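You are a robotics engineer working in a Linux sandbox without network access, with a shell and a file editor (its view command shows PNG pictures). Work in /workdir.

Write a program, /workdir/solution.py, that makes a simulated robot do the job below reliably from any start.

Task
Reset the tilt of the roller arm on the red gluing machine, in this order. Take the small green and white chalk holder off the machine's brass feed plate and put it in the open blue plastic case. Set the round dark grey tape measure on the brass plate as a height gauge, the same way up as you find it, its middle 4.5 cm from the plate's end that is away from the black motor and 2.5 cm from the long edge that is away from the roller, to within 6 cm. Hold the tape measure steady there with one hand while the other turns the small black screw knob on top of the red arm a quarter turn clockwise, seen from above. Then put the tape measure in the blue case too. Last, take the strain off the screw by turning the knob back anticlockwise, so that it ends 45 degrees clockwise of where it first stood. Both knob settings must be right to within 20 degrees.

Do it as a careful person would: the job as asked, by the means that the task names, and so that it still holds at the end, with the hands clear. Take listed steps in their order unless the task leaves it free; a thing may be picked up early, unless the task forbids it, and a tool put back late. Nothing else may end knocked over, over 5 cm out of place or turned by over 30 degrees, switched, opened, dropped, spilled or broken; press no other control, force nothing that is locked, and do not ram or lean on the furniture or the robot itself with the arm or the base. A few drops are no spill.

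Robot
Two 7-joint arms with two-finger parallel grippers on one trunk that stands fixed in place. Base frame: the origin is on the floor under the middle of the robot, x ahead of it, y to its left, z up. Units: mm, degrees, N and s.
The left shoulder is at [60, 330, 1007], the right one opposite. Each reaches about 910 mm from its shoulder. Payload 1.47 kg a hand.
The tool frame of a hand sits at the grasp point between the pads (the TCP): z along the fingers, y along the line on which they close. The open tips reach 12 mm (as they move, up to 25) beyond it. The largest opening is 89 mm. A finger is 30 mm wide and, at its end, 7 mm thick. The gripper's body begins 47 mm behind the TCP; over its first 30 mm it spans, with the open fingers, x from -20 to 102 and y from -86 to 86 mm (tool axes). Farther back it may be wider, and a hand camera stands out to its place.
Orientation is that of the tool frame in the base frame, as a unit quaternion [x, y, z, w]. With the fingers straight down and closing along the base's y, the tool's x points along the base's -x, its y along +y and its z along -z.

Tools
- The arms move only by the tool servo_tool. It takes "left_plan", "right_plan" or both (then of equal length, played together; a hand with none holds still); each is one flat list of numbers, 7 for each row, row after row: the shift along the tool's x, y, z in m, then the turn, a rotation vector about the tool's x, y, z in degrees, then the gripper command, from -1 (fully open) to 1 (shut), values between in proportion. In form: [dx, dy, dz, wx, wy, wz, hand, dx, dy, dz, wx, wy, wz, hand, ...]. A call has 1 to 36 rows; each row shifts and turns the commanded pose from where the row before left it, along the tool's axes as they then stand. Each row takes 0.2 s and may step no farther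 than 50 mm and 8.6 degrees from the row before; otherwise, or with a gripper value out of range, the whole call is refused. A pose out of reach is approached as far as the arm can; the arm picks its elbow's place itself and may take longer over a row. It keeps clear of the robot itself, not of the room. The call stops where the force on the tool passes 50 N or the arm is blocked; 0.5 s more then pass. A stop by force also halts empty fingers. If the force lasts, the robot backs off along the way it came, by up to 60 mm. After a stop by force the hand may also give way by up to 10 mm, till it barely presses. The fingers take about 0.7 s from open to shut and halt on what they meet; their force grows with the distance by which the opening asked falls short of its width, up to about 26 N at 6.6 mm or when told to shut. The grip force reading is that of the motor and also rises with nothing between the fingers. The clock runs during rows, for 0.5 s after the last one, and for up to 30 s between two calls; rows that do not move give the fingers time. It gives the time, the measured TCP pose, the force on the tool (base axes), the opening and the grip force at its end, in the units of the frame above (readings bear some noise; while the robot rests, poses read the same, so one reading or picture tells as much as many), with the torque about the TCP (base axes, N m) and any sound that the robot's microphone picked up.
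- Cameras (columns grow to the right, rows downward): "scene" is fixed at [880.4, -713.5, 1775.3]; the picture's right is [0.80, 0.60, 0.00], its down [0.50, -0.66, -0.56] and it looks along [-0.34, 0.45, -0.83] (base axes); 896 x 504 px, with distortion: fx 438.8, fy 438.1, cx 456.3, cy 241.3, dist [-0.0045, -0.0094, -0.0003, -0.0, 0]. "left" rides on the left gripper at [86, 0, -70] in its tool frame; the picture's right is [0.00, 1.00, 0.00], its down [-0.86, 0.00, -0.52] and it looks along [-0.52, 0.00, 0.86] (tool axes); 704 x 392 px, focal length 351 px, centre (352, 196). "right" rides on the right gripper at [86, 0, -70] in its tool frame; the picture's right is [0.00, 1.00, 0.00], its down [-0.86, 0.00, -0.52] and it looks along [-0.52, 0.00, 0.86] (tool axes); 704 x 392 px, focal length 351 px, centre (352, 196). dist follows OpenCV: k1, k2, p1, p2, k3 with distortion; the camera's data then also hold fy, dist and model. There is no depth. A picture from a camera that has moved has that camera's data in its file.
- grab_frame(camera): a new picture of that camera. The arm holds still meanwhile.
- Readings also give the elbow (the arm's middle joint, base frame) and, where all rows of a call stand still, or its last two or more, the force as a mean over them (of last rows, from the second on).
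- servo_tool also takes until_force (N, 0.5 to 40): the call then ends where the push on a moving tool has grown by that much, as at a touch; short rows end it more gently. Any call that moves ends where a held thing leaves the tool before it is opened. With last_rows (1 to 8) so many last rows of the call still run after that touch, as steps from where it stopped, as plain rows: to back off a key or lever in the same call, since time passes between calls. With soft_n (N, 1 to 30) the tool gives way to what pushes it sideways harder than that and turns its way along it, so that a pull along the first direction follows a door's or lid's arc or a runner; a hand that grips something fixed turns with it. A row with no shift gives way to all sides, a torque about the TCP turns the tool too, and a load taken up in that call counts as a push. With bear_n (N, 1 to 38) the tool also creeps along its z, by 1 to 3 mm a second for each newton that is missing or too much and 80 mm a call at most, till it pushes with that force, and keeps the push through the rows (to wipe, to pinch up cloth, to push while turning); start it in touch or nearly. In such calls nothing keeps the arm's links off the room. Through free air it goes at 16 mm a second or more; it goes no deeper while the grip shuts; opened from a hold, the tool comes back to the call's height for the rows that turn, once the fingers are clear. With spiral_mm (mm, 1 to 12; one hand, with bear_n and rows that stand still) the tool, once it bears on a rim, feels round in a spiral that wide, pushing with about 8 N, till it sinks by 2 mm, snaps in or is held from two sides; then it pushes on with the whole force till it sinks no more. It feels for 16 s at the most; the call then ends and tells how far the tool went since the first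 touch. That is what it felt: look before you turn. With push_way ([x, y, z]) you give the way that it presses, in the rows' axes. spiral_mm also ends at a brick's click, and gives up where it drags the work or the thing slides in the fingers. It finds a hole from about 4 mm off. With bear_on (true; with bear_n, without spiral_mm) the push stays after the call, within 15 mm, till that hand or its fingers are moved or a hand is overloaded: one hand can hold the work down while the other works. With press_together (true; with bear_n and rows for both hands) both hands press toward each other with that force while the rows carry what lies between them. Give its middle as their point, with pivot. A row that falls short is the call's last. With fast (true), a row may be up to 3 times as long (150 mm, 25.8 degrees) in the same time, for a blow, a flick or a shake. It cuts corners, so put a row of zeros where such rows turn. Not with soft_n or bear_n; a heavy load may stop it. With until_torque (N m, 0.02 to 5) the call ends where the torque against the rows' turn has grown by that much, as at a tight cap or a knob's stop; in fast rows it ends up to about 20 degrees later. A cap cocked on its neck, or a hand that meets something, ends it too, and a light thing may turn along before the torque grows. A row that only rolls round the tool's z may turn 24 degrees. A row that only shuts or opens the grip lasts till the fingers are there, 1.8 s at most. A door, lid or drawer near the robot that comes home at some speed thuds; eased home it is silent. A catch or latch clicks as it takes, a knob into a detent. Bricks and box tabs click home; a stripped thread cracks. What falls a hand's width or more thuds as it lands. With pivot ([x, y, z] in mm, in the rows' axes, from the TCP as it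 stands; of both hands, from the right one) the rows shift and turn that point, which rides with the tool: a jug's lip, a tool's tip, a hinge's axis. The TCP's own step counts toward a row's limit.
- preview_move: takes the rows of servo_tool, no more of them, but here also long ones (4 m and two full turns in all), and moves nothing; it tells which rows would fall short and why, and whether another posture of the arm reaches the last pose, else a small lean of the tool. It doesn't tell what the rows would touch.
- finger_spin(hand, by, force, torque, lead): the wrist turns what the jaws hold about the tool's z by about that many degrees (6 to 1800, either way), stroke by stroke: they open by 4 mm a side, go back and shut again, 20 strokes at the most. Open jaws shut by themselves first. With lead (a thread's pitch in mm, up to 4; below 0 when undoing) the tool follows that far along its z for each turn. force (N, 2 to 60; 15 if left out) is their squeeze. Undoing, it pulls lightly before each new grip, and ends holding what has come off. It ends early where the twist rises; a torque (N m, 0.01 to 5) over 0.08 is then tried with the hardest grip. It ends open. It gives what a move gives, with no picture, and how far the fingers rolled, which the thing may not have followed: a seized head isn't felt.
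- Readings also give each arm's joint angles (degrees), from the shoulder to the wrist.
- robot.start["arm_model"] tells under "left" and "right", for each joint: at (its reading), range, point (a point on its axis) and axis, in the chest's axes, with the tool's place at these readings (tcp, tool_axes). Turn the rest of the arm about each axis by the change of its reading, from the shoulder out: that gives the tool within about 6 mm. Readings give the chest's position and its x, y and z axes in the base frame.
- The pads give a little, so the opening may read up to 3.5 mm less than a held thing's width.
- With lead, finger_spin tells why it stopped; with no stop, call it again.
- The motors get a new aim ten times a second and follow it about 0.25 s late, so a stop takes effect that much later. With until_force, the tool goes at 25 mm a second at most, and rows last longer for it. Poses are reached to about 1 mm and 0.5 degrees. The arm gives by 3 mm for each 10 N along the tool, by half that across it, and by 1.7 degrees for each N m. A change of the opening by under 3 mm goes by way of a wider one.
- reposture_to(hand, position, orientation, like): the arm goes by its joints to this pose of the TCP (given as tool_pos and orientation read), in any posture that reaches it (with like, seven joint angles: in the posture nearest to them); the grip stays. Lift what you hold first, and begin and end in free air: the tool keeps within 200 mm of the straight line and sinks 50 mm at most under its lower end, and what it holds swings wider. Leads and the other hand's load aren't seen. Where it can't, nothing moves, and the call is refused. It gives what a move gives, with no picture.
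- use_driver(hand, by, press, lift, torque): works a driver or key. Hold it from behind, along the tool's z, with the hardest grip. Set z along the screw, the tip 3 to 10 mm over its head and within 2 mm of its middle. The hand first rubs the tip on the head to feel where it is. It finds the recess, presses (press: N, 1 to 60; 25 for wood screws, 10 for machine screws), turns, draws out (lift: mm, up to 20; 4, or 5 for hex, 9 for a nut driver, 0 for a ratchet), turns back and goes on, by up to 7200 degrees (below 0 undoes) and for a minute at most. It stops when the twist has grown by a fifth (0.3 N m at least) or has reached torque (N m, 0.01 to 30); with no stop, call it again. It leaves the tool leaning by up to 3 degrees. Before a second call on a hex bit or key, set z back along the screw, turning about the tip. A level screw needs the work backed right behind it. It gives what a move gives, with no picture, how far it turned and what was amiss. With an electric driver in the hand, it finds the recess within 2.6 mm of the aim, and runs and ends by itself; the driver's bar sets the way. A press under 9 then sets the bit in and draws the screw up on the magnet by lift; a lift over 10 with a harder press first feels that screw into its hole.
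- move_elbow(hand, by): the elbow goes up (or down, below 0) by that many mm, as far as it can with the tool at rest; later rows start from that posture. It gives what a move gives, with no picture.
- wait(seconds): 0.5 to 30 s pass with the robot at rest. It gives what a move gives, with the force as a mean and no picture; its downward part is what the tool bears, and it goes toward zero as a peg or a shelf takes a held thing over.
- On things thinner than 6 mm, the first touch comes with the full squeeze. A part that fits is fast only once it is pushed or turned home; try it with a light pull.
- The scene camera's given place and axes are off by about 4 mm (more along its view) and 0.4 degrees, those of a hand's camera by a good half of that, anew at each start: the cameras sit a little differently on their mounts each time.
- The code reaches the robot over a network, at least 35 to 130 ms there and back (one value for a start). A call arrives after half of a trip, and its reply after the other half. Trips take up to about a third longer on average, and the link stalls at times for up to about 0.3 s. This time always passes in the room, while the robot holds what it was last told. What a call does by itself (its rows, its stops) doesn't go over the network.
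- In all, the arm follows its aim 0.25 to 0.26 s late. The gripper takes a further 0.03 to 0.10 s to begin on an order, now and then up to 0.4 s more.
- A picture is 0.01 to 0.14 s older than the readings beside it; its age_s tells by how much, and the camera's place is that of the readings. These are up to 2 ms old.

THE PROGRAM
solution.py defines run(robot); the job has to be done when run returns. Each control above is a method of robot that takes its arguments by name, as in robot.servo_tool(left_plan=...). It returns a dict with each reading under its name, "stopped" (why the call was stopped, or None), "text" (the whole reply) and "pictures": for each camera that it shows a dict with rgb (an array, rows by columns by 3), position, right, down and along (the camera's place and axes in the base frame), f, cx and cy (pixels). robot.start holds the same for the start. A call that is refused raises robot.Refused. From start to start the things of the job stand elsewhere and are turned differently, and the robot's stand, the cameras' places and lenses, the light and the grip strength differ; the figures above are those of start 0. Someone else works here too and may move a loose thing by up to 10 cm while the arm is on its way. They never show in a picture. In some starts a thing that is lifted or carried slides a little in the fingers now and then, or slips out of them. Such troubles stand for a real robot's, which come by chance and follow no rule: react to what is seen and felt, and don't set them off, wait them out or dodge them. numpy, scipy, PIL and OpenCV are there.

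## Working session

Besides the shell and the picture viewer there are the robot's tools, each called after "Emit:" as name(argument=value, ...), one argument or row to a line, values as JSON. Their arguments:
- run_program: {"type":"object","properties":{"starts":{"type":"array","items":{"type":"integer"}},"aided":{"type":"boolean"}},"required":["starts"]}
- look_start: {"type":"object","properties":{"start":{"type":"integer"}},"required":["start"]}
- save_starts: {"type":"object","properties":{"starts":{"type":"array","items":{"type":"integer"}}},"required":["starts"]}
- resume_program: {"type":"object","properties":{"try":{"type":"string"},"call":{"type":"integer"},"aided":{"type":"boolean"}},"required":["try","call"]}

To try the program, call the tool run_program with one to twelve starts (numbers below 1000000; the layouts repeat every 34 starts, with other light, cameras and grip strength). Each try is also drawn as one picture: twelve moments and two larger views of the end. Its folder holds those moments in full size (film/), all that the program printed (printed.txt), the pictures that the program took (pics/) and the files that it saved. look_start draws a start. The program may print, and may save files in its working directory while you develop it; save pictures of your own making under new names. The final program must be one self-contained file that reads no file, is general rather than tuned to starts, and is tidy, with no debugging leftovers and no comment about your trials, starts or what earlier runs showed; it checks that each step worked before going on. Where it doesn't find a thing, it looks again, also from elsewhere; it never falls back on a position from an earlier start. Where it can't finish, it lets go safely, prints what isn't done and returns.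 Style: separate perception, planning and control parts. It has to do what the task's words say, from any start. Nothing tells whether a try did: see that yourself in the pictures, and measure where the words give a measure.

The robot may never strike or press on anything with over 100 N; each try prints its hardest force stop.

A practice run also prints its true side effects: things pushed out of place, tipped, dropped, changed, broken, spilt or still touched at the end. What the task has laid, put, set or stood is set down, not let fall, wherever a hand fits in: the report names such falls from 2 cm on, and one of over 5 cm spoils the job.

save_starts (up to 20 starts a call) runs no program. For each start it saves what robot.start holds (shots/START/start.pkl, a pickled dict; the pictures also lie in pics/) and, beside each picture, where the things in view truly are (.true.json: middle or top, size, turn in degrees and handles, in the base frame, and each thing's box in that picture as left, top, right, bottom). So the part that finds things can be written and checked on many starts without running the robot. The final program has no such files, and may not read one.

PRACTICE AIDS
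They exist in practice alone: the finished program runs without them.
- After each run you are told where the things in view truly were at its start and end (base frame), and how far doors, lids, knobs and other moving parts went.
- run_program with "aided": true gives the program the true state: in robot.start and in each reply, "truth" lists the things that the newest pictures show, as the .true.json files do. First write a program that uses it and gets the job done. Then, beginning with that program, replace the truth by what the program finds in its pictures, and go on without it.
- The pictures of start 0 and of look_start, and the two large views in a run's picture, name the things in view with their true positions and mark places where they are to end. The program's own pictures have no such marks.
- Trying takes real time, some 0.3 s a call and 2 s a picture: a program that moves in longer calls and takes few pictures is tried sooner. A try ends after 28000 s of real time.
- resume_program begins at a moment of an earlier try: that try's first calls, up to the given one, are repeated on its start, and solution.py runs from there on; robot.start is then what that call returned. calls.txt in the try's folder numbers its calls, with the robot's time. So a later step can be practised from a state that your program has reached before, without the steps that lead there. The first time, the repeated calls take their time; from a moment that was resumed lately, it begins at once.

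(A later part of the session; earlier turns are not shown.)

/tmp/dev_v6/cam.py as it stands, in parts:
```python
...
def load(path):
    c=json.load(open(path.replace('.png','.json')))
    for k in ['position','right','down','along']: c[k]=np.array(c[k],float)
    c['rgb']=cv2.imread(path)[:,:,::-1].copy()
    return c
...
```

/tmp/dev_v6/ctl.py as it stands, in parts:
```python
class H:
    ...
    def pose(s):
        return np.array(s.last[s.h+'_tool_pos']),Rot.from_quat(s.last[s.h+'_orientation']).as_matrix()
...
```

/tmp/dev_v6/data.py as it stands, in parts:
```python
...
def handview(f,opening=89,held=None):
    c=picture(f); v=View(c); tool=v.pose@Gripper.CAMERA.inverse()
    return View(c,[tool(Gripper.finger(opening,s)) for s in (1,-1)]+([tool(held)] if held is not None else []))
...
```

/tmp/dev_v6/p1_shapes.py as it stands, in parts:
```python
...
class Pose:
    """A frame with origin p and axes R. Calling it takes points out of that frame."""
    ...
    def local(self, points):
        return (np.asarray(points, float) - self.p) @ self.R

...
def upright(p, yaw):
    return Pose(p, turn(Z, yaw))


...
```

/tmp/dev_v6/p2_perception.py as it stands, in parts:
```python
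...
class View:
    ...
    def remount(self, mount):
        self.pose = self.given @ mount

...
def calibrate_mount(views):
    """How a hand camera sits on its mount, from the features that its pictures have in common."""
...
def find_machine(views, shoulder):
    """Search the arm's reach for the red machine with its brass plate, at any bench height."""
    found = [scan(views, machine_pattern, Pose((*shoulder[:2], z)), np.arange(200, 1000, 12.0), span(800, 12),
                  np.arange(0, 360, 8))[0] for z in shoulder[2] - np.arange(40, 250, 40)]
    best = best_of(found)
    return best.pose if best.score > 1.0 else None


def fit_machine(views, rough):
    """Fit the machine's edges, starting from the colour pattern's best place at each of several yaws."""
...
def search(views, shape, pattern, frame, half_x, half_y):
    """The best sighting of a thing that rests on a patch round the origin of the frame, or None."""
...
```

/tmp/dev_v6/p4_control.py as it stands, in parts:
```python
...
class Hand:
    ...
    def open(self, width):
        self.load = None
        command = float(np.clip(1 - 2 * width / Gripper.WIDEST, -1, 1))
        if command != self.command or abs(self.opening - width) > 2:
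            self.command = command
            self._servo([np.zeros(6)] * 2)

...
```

View /tmp/m132.png

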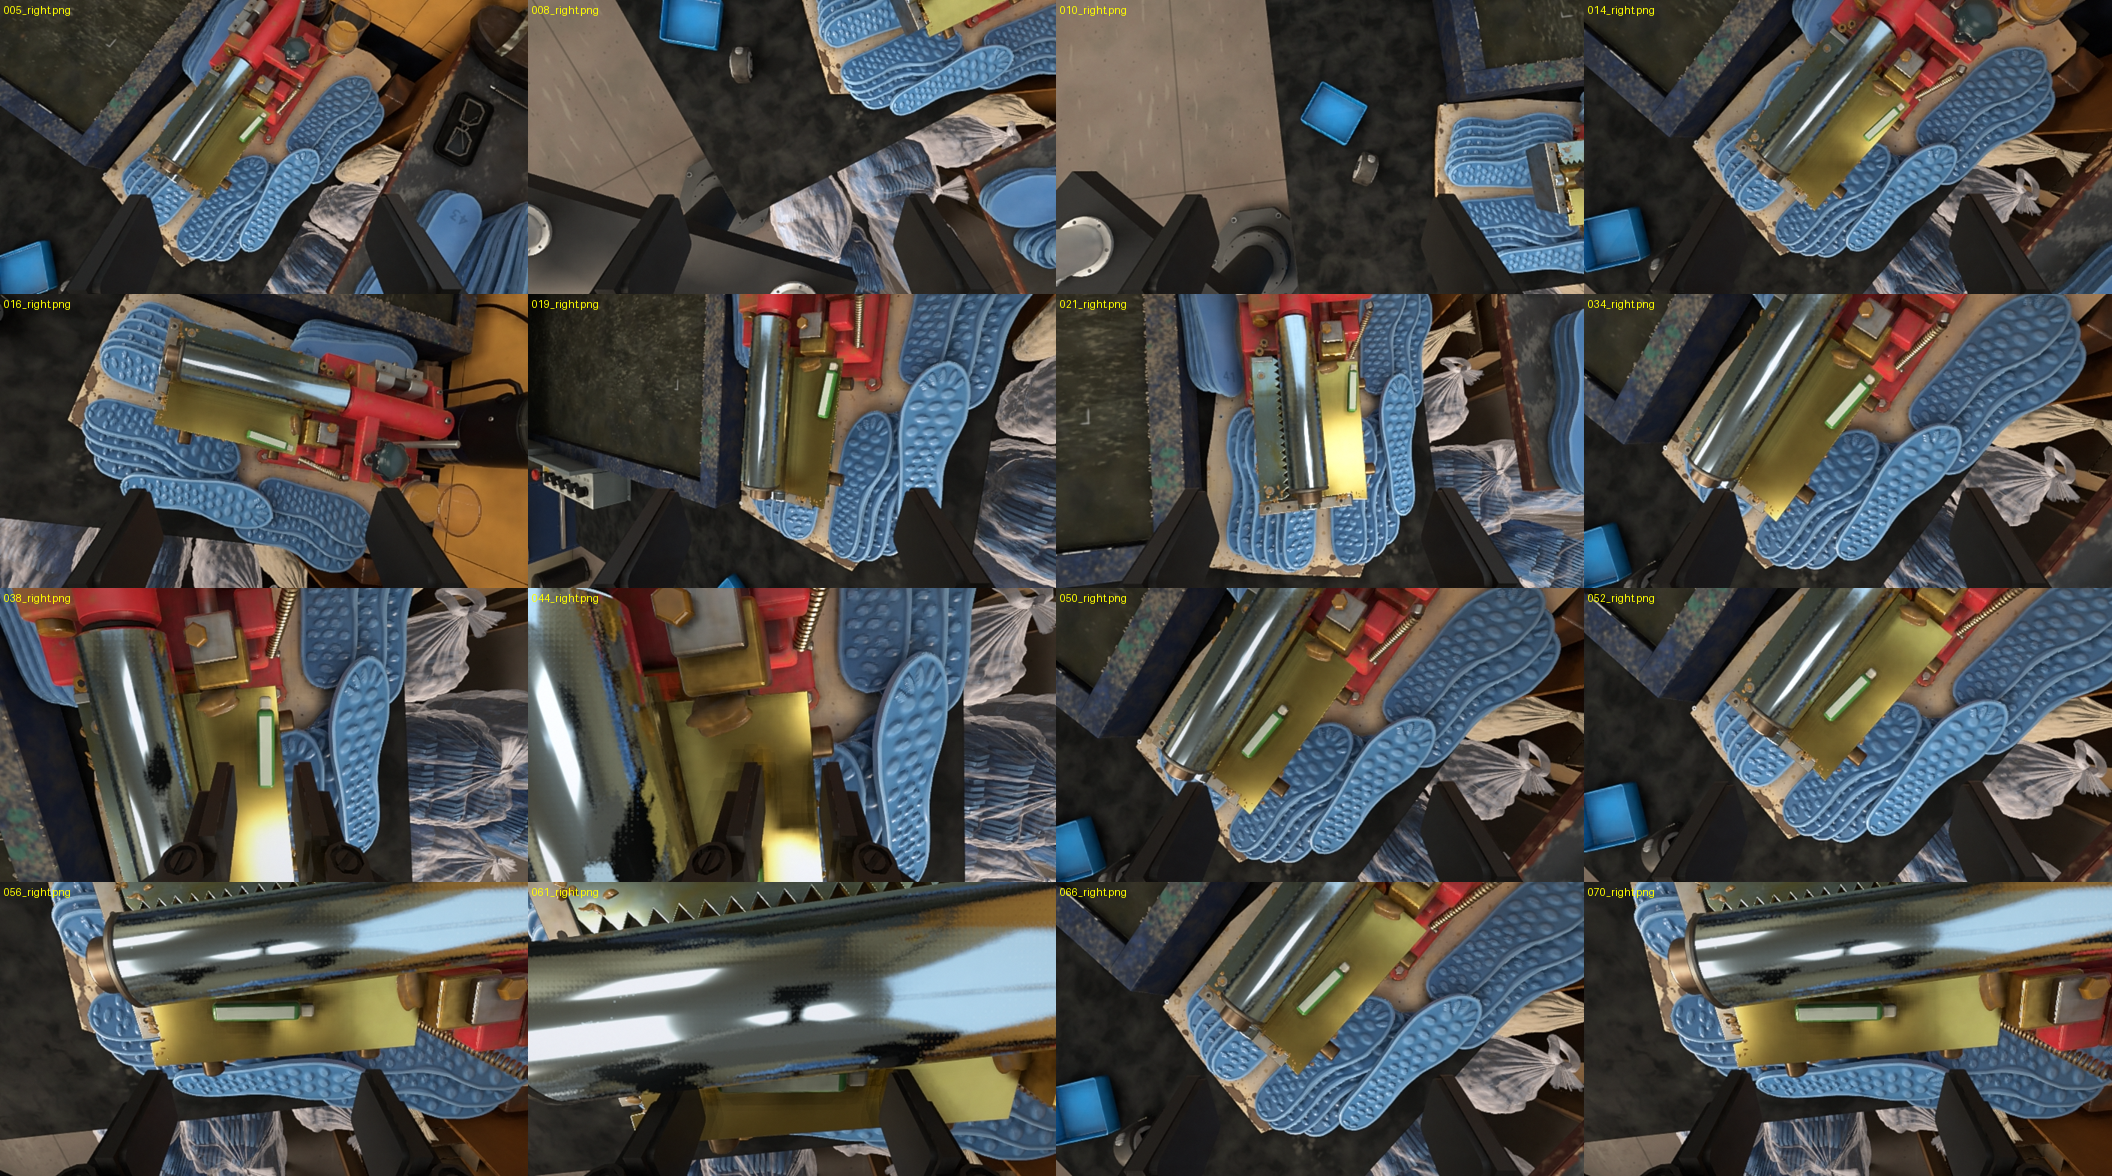

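View /workdir/runs/037_start136/film.png

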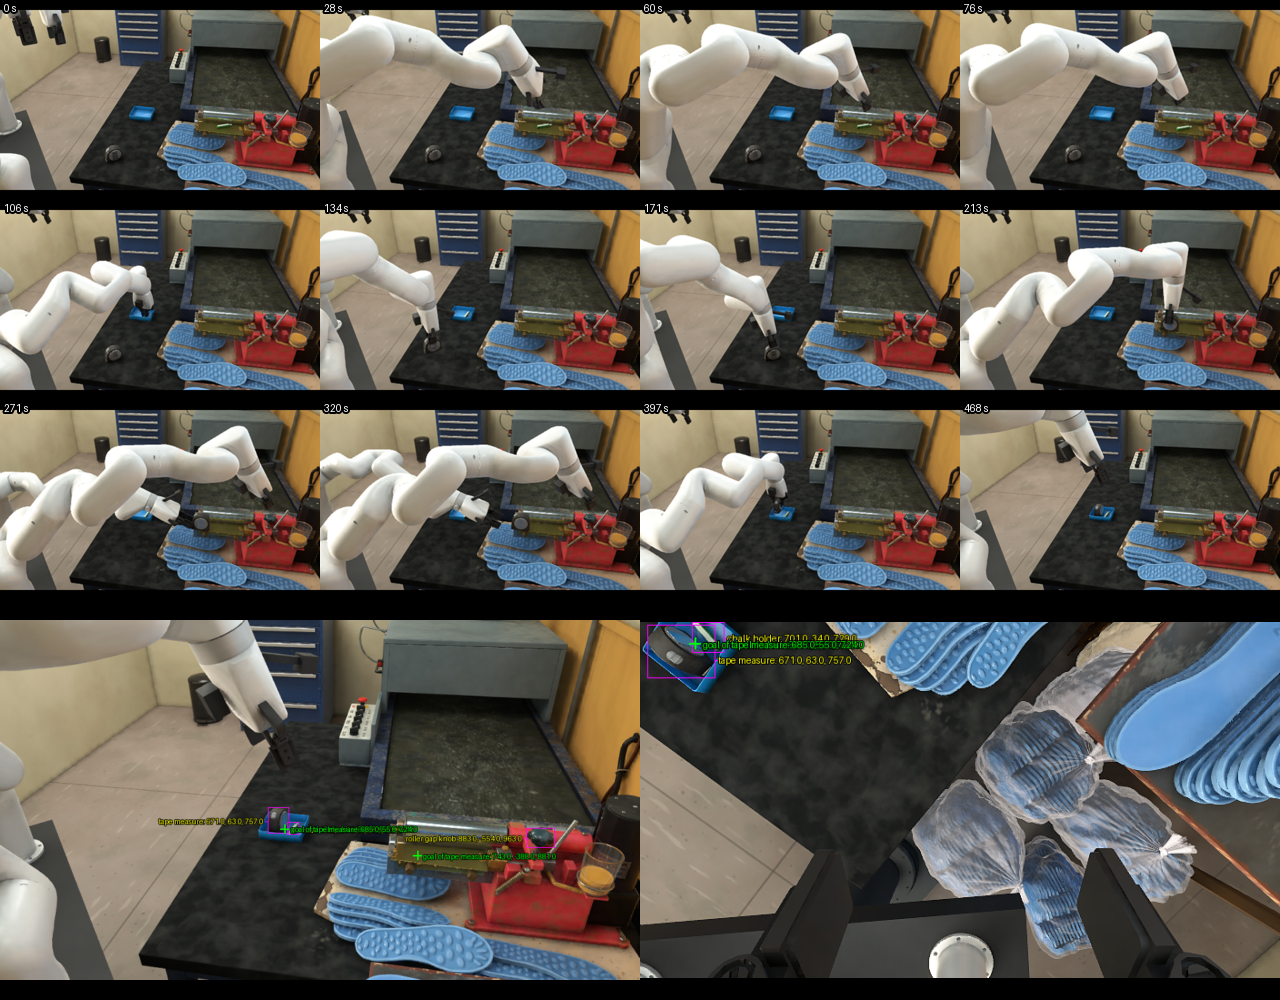

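```bash
cd /workdir; mkdir -p keep && cp solution.py keep/solution_4c62.py && cp -r dev keep/dev_4c62 2>/dev/null; wc -l dev/p*.py
```

```text
  350 dev/p1_shapes.py
  471 dev/p2_perception.py
  531 dev/p3_planning.py
  139 dev/p4_control.py
  534 dev/p5_job.py
    9 dev/pk.py
 2034 total
```

```bash
cd /workdir; grep -n "^def \|^class \|^    def " dev/p1_shapes.py dev/p2_perception.py | cut -c1-150; cat dev/t26.py; cat runs/037_start147/pics/$(ls runs/037_start147/pics | grep json | sed -n 20p); ls runs/037_start147/pics | grep png | tr '\n' ' '
```

```text
dev/p1_shapes.py:16:class Trouble(Exception):
dev/p1_shapes.py:20:class Slip(Trouble):
dev/p1_shapes.py:23:    def __init__(self, shape):
dev/p1_shapes.py:28:class Hopeless(Trouble):
dev/p1_shapes.py:32:class Moved(Trouble):
dev/p1_shapes.py:43:def unit(v):
dev/p1_shapes.py:47:def wrap(angle, period=360.0):
dev/p1_shapes.py:51:def turn(axis, angle):
dev/p1_shapes.py:55:def azimuth(v):
dev/p1_shapes.py:59:def heading(angle):
dev/p1_shapes.py:63:def grid(xs, ys, zs):
dev/p1_shapes.py:67:def ring(centre, a, b, count=24):
dev/p1_shapes.py:73:def rectangle(half_x, half_y, z, x=0.0):
dev/p1_shapes.py:77:def loop(points):
dev/p1_shapes.py:82:def silhouette(points, eye):
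dev/p1_shapes.py:90:class Pose:
dev/p1_shapes.py:93:    def __init__(self, p=(0, 0, 0), R=np.eye(3)):
dev/p1_shapes.py:96:    def __call__(self, points):
dev/p1_shapes.py:99:    def __matmul__(self, other):
dev/p1_shapes.py:102:    def local(self, points):
dev/p1_shapes.py:105:    def inverse(self):
dev/p1_shapes.py:108:    def shifted(self, by):
dev/p1_shapes.py:111:    def distance(self, other):
dev/p1_shapes.py:114:    def angle(self, other):
dev/p1_shapes.py:118:    def yaw(self):
dev/p1_shapes.py:122:    def tilt(self):
dev/p1_shapes.py:126:def upright(p, yaw):
dev/p1_shapes.py:130:def underside(shape, pose):
dev/p1_shapes.py:135:class Box:
dev/p1_shapes.py:136:    def __init__(self, pose, xs, ys, zs):
dev/p1_shapes.py:140:    def excess(self, local):
dev/p1_shapes.py:143:    def distance(self, points):
dev/p1_shapes.py:149:class Rod(Box):
dev/p1_shapes.py:150:    def __init__(self, pose, a, b, radius):
dev/p1_shapes.py:155:    def excess(self, local):
dev/p1_shapes.py:163:class Machine:
dev/p1_shapes.py:183:    def outline(cls, eye):
dev/p1_shapes.py:191:    def solids(cls, pose):
dev/p1_shapes.py:195:    def insoles(pose):
dev/p1_shapes.py:202:    def parts(cls, pose):
dev/p1_shapes.py:222:class Knob:
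dev/p1_shapes.py:228:    def outline(eye, lobes=1.0):
dev/p1_shapes.py:236:class Case:
dev/p1_shapes.py:245:    def outline(cls, eye):
dev/p1_shapes.py:249:    def solids(cls, pose):
dev/p1_shapes.py:255:    def holds(cls, pose, shape, thing):
dev/p1_shapes.py:260:class Chalk:
dev/p1_shapes.py:269:    def outline(eye):
dev/p1_shapes.py:274:    def unrolled(pose):
dev/p1_shapes.py:279:    def tip_outline(eye):
dev/p1_shapes.py:283:    def solids(cls, pose):
dev/p1_shapes.py:287:class Tape:
dev/p1_shapes.py:302:    def outline(cls, eye):
dev/p1_shapes.py:316:    def solids(cls, pose):
dev/p1_shapes.py:320:class Gripper:
dev/p1_shapes.py:329:    def tip(opening):
dev/p1_shapes.py:334:    def finger(cls, opening, side):
dev/p1_shapes.py:340:    def points(cls, opening):
dev/p2_perception.py:8:def best_of(candidates):
dev/p2_perception.py:13:def ramp(value, low, high):
dev/p2_perception.py:17:def redness(r, g, b):
dev/p2_perception.py:21:def brassiness(r, g, b):
dev/p2_perception.py:25:def blueness(r, g, b):
dev/p2_perception.py:29:def greenness(r, g, b):
dev/p2_perception.py:33:def lightness(r, g, b):
dev/p2_perception.py:37:def darkness(r, g, b):
dev/p2_perception.py:41:def greyness(r, g, b):
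dev/p2_perception.py:46:def dullness(r, g, b):
dev/p2_perception.py:50:class View:
dev/p2_perception.py:53:    def __init__(self, picture, hidden=()):
dev/p2_perception.py:67:    def remount(self, mount):
dev/p2_perception.py:70:    def project(self, points):
dev/p2_perception.py:77:    def _pick(image, pixels, method):
dev/p2_perception.py:82:    def colours(self, pixels):
dev/p2_perception.py:85:    def shows(self, pixels):
dev/p2_perception.py:89:def calibrate_mount(views):
dev/p2_perception.py:99:    def misses(mount, a, rays_a, b, rays_b):
dev/p2_perception.py:103:    def as_mount(x):
dev/p2_perception.py:114:    def residuals(x):
dev/p2_perception.py:121:def scan(views, pattern, frame, xs, ys, yaws, count=1, allowed=True):
dev/p2_perception.py:128:    def level(feature, z, pad):
dev/p2_perception.py:141:    def at(feature, points, yaw):
dev/p2_perception.py:158:def pattern_score(views, pattern, pose):
dev/p2_perception.py:160:    def at(feature, points):
dev/p2_perception.py:168:def edge_score(views, outline, pose, reach):
dev/p2_perception.py:182:    def score(near):
dev/p2_perception.py:193:def fit(views, outline, pose, shifts=(X, Y), axes=(Z,), reaches=(3.0, 1.5, 1.0)):
dev/p2_perception.py:199:    def moved(x):
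dev/p2_perception.py:211:def span(half, step):
dev/p2_perception.py:215:def machine_pattern(at):
dev/p2_perception.py:224:def case_pattern(at):
dev/p2_perception.py:231:def tape_pattern(at):
dev/p2_perception.py:243:def shaded_tape_pattern(at):
dev/p2_perception.py:253:def rolled_tape_pattern(at):
dev/p2_perception.py:263:def lying_tape_pattern(at):
dev/p2_perception.py:270:def green_bar_pattern(at):
dev/p2_perception.py:277:def chalk_pattern(at):
dev/p2_perception.py:287:def find_machine(views, shoulder):
dev/p2_perception.py:295:def fit_machine(views, rough):
dev/p2_perception.py:297:    def hint(frame, yaws):
dev/p2_perception.py:300:    def refined(pose):
dev/p2_perception.py:310:def fit_knob(view, rough):
dev/p2_perception.py:318:def point_chalk(views, pose):
dev/p2_perception.py:320:    def tip_score(either):
dev/p2_perception.py:327:def blade_score(views, tape):
dev/p2_perception.py:338:def has_rolled(views, tape):
dev/p2_perception.py:350:def search(views, shape, pattern, frame, half_x, half_y):
dev/p2_perception.py:366:def find(views, shape, scene, middle, half):
dev/p2_perception.py:399:def likeness(views, shape, pose, reach=2.0):
dev/p2_perception.py:405:def range_in(views, shape, rest, hint, eye):
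dev/p2_perception.py:409:    def ranged(R):
dev/p2_perception.py:422:def has_chalk_colours(view, pose):
dev/p2_perception.py:426:def bed_down(views, shape, pose, level):
dev/p2_perception.py:437:def find_fallen(views, shape, scene, middle, half, plain):
dev/p2_perception.py:464:def confirm(view, shape, pose):
from data import *
for R in sys.argv[1:]:
    fs=sorted(glob.glob(f'/workdir/runs/{R}/pics/*_right.png'),key=lambda f:int(f.split('/')[-1].split('_')[0]))[1:]
    S=[handview(f) for f in fs[:7]]
    mount=calibrate_mount(S); [v.remount(mount) for v in S]
    sh=np.array([60,-330,1007.]); m=fit_machine(S[-4:],find_machine(S[-4:],sh))
    t=min((upright(p,-45) for p in ((778.6,-416.4,881),(743.3,-451.7,881),(814,-451.7,881))),key=m.pose.distance)
    print(R,'mount',mount.p,Rotation.from_matrix(mount.R).as_rotvec(degrees=True).round(2).tolist(),'err',err(m.pose,t),round(m.score,2),flush=True)
    pickle.dump((mount,m.pose),open(f'/tmp/cal_{R}.pkl','wb'))
{"position": [705.4, -423.4, 1175.0], "right": [-0.0859, -0.9879, -0.1292], "down": [-0.9962, 0.0838, 0.0213], "along": [-0.0102, 0.1306, -0.9913], "f": 350.8, "cx": 352.0, "cy": 196.0, "age_s": 0.033}000_left.png 000_right.png 000_scene.png 005_right.png 008_right.png 010_right.png 014_right.png 016_right.png 019_right.png 021_right.png 035_right.png 039_right.png 044_right.png 050_right.png 052_right.png 064_right.png 068_right.png 072_right.png 077_right.png 091_right.png 094_right.png 096_right.png 102_right.png 113_right.png 116_right.png 141_right.png 158_right.png 173_right.png 182_right.png 184_right.png 188_right.png 193_right.png 198_right.png 200_right.png 208_right.png 211_right.png 224_right.png 238_right.png 240_right.png 243_right.png 
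```

```bash
cd /workdir && sed -n '/def set_gauge/,$p' dev/p5_job.py | head -230; grep -n "    def " dev/p5_job.py | cut -c1-110
```

```text
    def set_gauge(self):
        """Stand the tape measure on the plate."""
        hand = self.right
        stands = [gauge_stand(self.scene.machine, self.left.arm, Machine.GAUGE[0] - out) for out in (0, 10, 20)]

        def plan_spot(grasp):
            return plan_stand(hand.arm, self.scene, grasp, stands)

        if Tape in self.fallen:
            self.locate(Case)
        self.locate(Tape)
        if self.on_plate():
            return
        self.fetch_tape(plan_spot)
        self.lift()
        spot = plan_spot(hand.load)
        if not spot:
            raise Trouble(f"{Tape.NAME} does not go on the plate as it is held")
        self.carry(spot.tool.shifted(40 * Z))
        self.set_down(spot.tool)
        self.locate(Tape)
        if not self.on_plate():
            raise Trouble(f"{Tape.NAME} does not stand in its place")

    def offer_gauge(self):
        """Shift the tape measure along the plate, within the allowance, till the left hand can reach it."""
        hand, stand = self.right, plan_gauge(self.scene.machine, self.left.arm)

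        def plan_spot(grasp):
            return plan_stand(hand.arm, self.scene, grasp, [stand])

        for shifts_left in (2, 1, 0):
            tape = self.scene.things[Tape]
            x, y, _ = stand.local(tape.p)
            if self.on_plate() and abs(x) < 3 and abs(y) < 4 and abs(wrap(tape.yaw - stand.yaw, 180)) < 4:
                return
            if not shifts_left or not self.on_plate():
                raise Trouble(f"{Tape.NAME} does not stand where the left hand can take it")
            self.fetch_tape(plan_spot)
            spot = plan_spot(hand.load)
            if not spot:
                raise Trouble(f"{Tape.NAME} cannot be shifted as it is held")
            hand.move(hand.pose.shifted(12 * Z), step=4)
            hand.move(spot.tool.shifted(12 * Z), step=10)
            self.set_down(spot.tool)
            self.locate(Tape)

    def hold_gauge(self):
        """Pinch the standing tape measure with the left hand."""
        hand, tape = self.left, self.scene.things[Tape]
        tool, _ = plan_pinch(hand.arm, tape)
        back = -unit(tool.R[:, 2] * (1, 1, 0))
        grasp = Grasp(Tape, tool, 54.0, np.ptp(Tape.SPAN[1]), tool.inverse() @ tape, 0)
        hand.open(grasp.opening)
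        hand.travel(tool.shifted(90 * back + 30 * Z), self.solids())
        hand.settle(tool.shifted(35 * back))
        touched = hand.feel(tool.shifted(4 * back), 3.0) or hand.feel(tool, 3.0, step=1)
        if touched or abs(hand.shut() - grasp.width) > 3:
            self.release_gauge()
            raise Trouble(f"the left hand did not get hold of {Tape.NAME}")
        hand.load = grasp

    def release_gauge(self):
        hand = self.left
        hand.open(54)
        hand.move(hand.pose.shifted(-45 * unit(hand.pose.R[:, 2] * (1, 1, 0))), step=6)
        hand.travel(hand.rest, self.solids())

    def read_knob(self, expected):
        """Look at the knob and add up how far it has turned clockwise; its lobes repeat, so `expected` decides."""
        rough = self.knob or self.scene.machine @ Pose(Machine.KNOB)
        for side in (-12, -50, 25):
            view = self.look_from(rough.p + side * heading(self.right.arm.bearing(rough.p)) + 205 * Z, rough.p)
            seen = fit_knob(view, rough)
            if seen:
                if self.knob:
                    self.knob_turn += expected + wrap(self.knob.yaw - seen.yaw - expected, Knob.PERIOD)
                self.knob = seen
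                return
        raise Trouble("the knob was not made out")

    def set_knob(self, setting):
        """Turn the knob, stroke by stroke, to so many degrees clockwise of where it first stood."""
        hand = self.right
        for _ in range(8):
            if self.left.load and not self.left.has_load():
                self.release_gauge()
                raise Trouble(f"the left hand lost {Tape.NAME}")
            rest = setting - self.knob_turn
            if abs(rest) < 5:
                return
            angle = rest / np.ceil(abs(rest) / 32)
            poses = plan_stroke(hand.arm, self.knob, angle)
            hand.open(64)
            hand.travel(poses[0].shifted(HOVER * Z), self.solids())
            hand.settle(poses[0].shifted(40 * Z))
            try:
                if hand.feel(poses[0], 5.0) or abs(hand.shut() - Knob.WIDTH) > 6:
                    raise Trouble("the fingers did not get hold of the knob")
                hand.follow(poses[1:])
            finally:
                hand.open(64)
                hand.move(hand.arm.within_reach(hand.pose.shifted(HOVER * Z)), step=12)
                self.read_knob(0.6 * angle)
        raise Trouble("the knob does not follow the hand")

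    def gauged_turn(self):
        """The quarter turn, with the left hand on the tape measure throughout."""
        if plan_pinch(self.left.arm, plan_gauge(self.scene.machine, self.left.arm))[1] < 4:
            raise Hopeless(f"the left arm is too short to hold {Tape.NAME} on the plate")
        if not self.left.load:
            self.set_gauge()
            self.offer_gauge()
            self.read_knob(0)
            self.hold_gauge()
        self.set_knob(90)

    def stow_gauge(self):
        self.stow(Tape)
        self.attempt(self.restore_case)               # should that fail, the knob is still to be eased

    def ease_knob(self):
        self.read_knob(0)
        self.set_knob(45)

    def check_contents(self):
        for shape in (Chalk, Tape):
            if not self.is_stowed(shape):
                self.stow(shape)

    # ---- Running it

    def attempt(self, step):
        """Try a step till it works. Returns whether it did."""
        keep_load = False
        for _ in range(self.TRIES):
            try:
                if self.right.load and not keep_load:
                    self.put_aside()
                step()
                return True
            except (Trouble, self.robot.Refused) as trouble:
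                print(f"Trouble: {trouble}")
                if isinstance(trouble, Hopeless):
                    break
                keep_load = isinstance(trouble, Moved)
                if isinstance(trouble, Slip):
                    self.lose(trouble.shape)
        return False

    def clear_hand(self, hand):
        if hand is self.left and hand.load:
            self.release_gauge()
        hand.travel(hand.rest, self.solids())
        hand.open(Gripper.WIDEST)

    def run(self):
        steps = [("find the machine", self.survey),
                 ("put the chalk holder in the case", lambda: self.stow(Chalk)),
                 ("set the tape measure on the plate", self.set_gauge),
                 ("hold the tape measure and turn the knob a quarter turn clockwise", self.gauged_turn),
                 ("let go of the tape measure", lambda: self.clear_hand(self.left)),
                 ("put the tape measure in the case", self.stow_gauge),
                 ("turn the knob back to 45 degrees", self.ease_knob),
                 ("see that both things still lie in the case", self.check_contents),
                 ("leave the case where it stood", self.restore_case)]
        while steps and self.attempt(steps[0][1]):
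            steps.pop(0)
        undone = [name for name, _ in steps]
        undone += [f"take the {hand.side} hand clear" for hand in (self.right, self.left)
                   if not self.attempt(lambda: self.clear_hand(hand))]
        print("Not done: " + "; ".join(undone) if undone else "The job is done.")


def run(robot):
    Job(robot).run()
13:    def __init__(self, robot):
22:    def solids(self, without=None):
29:    def look_from(self, eye, target, facing=None):
40:    def sweep(self, sectors):
45:    def look_round(self, place):
49:    def survey(self):
75:    def level_by_touch(self):
92:    def bench(self):
96:    def keep(self, shape, pose):
101:    def note(self, views, shape, middle, half, plain_views):
108:    def look_closely(self, shape, place, again=True):
123:    def likely_places(self, shape):
138:    def locate(self, shape):
148:    def last_look(self, shape):
160:    def lose(self, shape):
168:    def grip(self, grasp, hover):
194:    def lift(self):
199:    def carry(self, goal):
204:    def set_down(self, tool, leeway=16.0):
221:    def let_go(self, grasp):
228:    def put_aside(self):
235:    def drag(self, shape):
253:    def is_new(self, grasp):
258:    def choose(self, shape, grasps, plan_spot):
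261:    def fetch_chalk(self, plan_spot):
274:    def fetch_tape(self, plan_spot):
295:    def is_stowed(self, shape):
302:    def stow(self, shape):
306:        def plan_spot(grasp):
332:    def restore_case(self):
354:    def on_plate(self):
359:    def set_gauge(self):
364:        def plan_spot(grasp):
383:    def offer_gauge(self):
387:        def plan_spot(grasp):
406:    def hold_gauge(self):
421:    def release_gauge(self):
427:    def read_knob(self, expected):
440:    def set_knob(self, setting):
465:    def gauged_turn(self):
476:    def stow_gauge(self):
480:    def ease_knob(self):
484:    def check_contents(self):
491:    def attempt(self, step):
509:    def clear_hand(self, hand):
515:    def run(self):
```

```bash
cd /workdir/dev && sed -n '/^def search/,/^def likeness/p' p2_perception.py && cat > t30.py <<'EOF'
from data import *
from PIL import Image, ImageDraw
tiles=[]
for R in sys.argv[1:]:
    fs=sorted(glob.glob(f'/workdir/runs/{R}/pics/*_right.png'),key=lambda f:int(f.split('/')[-1].split('_')[0]))[1:]
    S=[handview(f) for f in fs]
    mount=calibrate_mount(S[:7]); [v.remount(mount) for v in S]
    sh=np.array([60,-330,1007.]); m=fit_machine(S[3:7],find_machine(S[3:7],sh))
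    t=min((upright(p,-45) for p in ((778.6,-416.4,881),(743.3,-451.7,881),(814,-451.7,881))),key=m.pose.distance)
    out=[]; last=None
    for f,v in list(zip(fs,S))[7:]:
        c=json.load(open(f[:-3]+'json')); eye=t.local(np.array(c['position']))
        if abs(eye[0]+65)>110 or abs(eye[1])>160 or eye[2]<190: continue
        r=search([v],Tape,tape_pattern,t@Pose((-65,-8,33)),45,25)
        r=r[0] if isinstance(r,list) and r else r
        if r:
            p=t.local(r.pose.p); out.append(f"{f[-13:-10]}: u{p[0]:.0f} v{p[1]:.0f} off {np.hypot(p[0]+45,p[1]+5):.0f}"); last=f
    print(R,' | '.join(out),flush=True)
EOF
python t30.py $(for i in $(seq 138 147); do echo 037_start$i; done)
```

```text
def search(views, shape, pattern, frame, half_x, half_y):
    """The best sighting of a thing that rests on a patch round the origin of the frame, or None."""
    looks = LOOKS[shape]
    hints = scan(views, pattern, frame.shifted(shape.RISE * Z), span(half_x, looks.step), span(half_y, looks.step),
                 looks.yaws, count=2 if shape is Case else 6)
    found = []
    for hint in hints:
        if hint.score > looks.pattern_needed:
            pixel = np.mean([view.pose.distance(hint.pose) / view.focal[0] for view in views])
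            pose, edges = fit(views, shape.outline, hint.pose, reaches=(max(2.5, looks.step / pixel), 1.5, 1))
            colours = pattern_score(views, pattern, pose)
            if edges > looks.edges_needed and colours > looks.pattern_needed:
                found.append(Sighting(pose, edges + 0.3 * colours))
    return best_of(found)


def find(views, shape, scene, middle, half):
    """The pose of a loose thing on any surface within `half` of the middle, or None."""
    patterns = {Case: case_pattern, Chalk: chalk_pattern, Tape: tape_pattern}
    patches = [(views, patterns[shape], Pose((*middle[:2], scene.table)), half, half)]
    if shape is not Case:
        patterns[Tape] = shaded_tape_pattern
        machine = scene.machine
        near_side = [view for view in views if shape is Tape or machine.local(view.pose.p)[1] < 50]
        far_side = [view for view in views if shape is Tape or machine.local(view.pose.p)[1] > 50]
        raised = [(near_side, machine, 110, 42), (far_side, machine @ Pose(Machine.FAR_PLATE), 110, 28)]
        if Case in scene.things:
            raised.append((views, scene.things[Case], *Case.INSIDE))
        patches += [(some, patterns[shape], frame, x, y) for some, frame, x, y in raised
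                    if some and np.all(np.abs(frame.local(middle)[:2]) < (x + half, y + half))]
    found = [search(some, shape, *patch) for some, *patch in patches]
    if found[0] and not scene.is_open_table(found[0].pose.p, shape):
        found.pop(0)
    best = best_of(seen for seen in found if seen and scene.could_rest(shape, seen.pose))
    if best and shape is Chalk:
        return point_chalk(views, best.pose)
    return None if not best or shape is Tape and has_rolled(views, best.pose) else best.pose


# A way to lie: its pattern with the yaws to scan, and the yaws and turns that the pattern leaves open.
Rest = namedtuple("Rest", "pattern rise yaws open_yaws open_turns")
RESTS = {Chalk: [Rest(chalk_pattern, Chalk.RISE, np.arange(0, 180, 4), (), [np.eye(3)]),
                 Rest(green_bar_pattern, Chalk.RISE, np.arange(0, 180, 6), (), [turn(X, 180)])],
         Tape: [Rest(rolled_tape_pattern, Tape.RISE, np.arange(0, 180, 12), range(0, 180, 30),
                     [turn(Z, yaw) @ turn(Y, roll) for yaw in (0, 180) for roll in range(0, 360, 15)]),
                Rest(lying_tape_pattern, Tape.SPAN[1][1], np.zeros(1), (),
                     [turn(Z, yaw) @ turn(X, roll) for yaw in range(0, 360, 15) for roll in (90, -90)])]}


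def likeness(views, shape, pose, reach=2.0):
037_start138 
037_start139 
037_start140 
037_start141 
037_start142 
037_start143 
037_start144 
037_start145 
037_start146 
037_start147 
```

```bash
cd /workdir && python -c "
from PIL import Image, ImageDraw
import glob
W=Image.new('RGB',(500*4,281*5))
k=0
for s in range(138,148):
    fs=sorted(glob.glob(f'runs/037_start{s}/film/*.png'))
    for f in fs[8:10]:
        im=Image.open(f).convert('RGB').resize((500,281)); ImageDraw.Draw(im).text((4,4),f'{s} '+f.split('/')[-1],fill=(255,255,0))
        W.paste(im,((k%4)*500,(k//4)*281)); k+=1
W.save('/tmp/hold.png')
"
```

```text
(no output)
```

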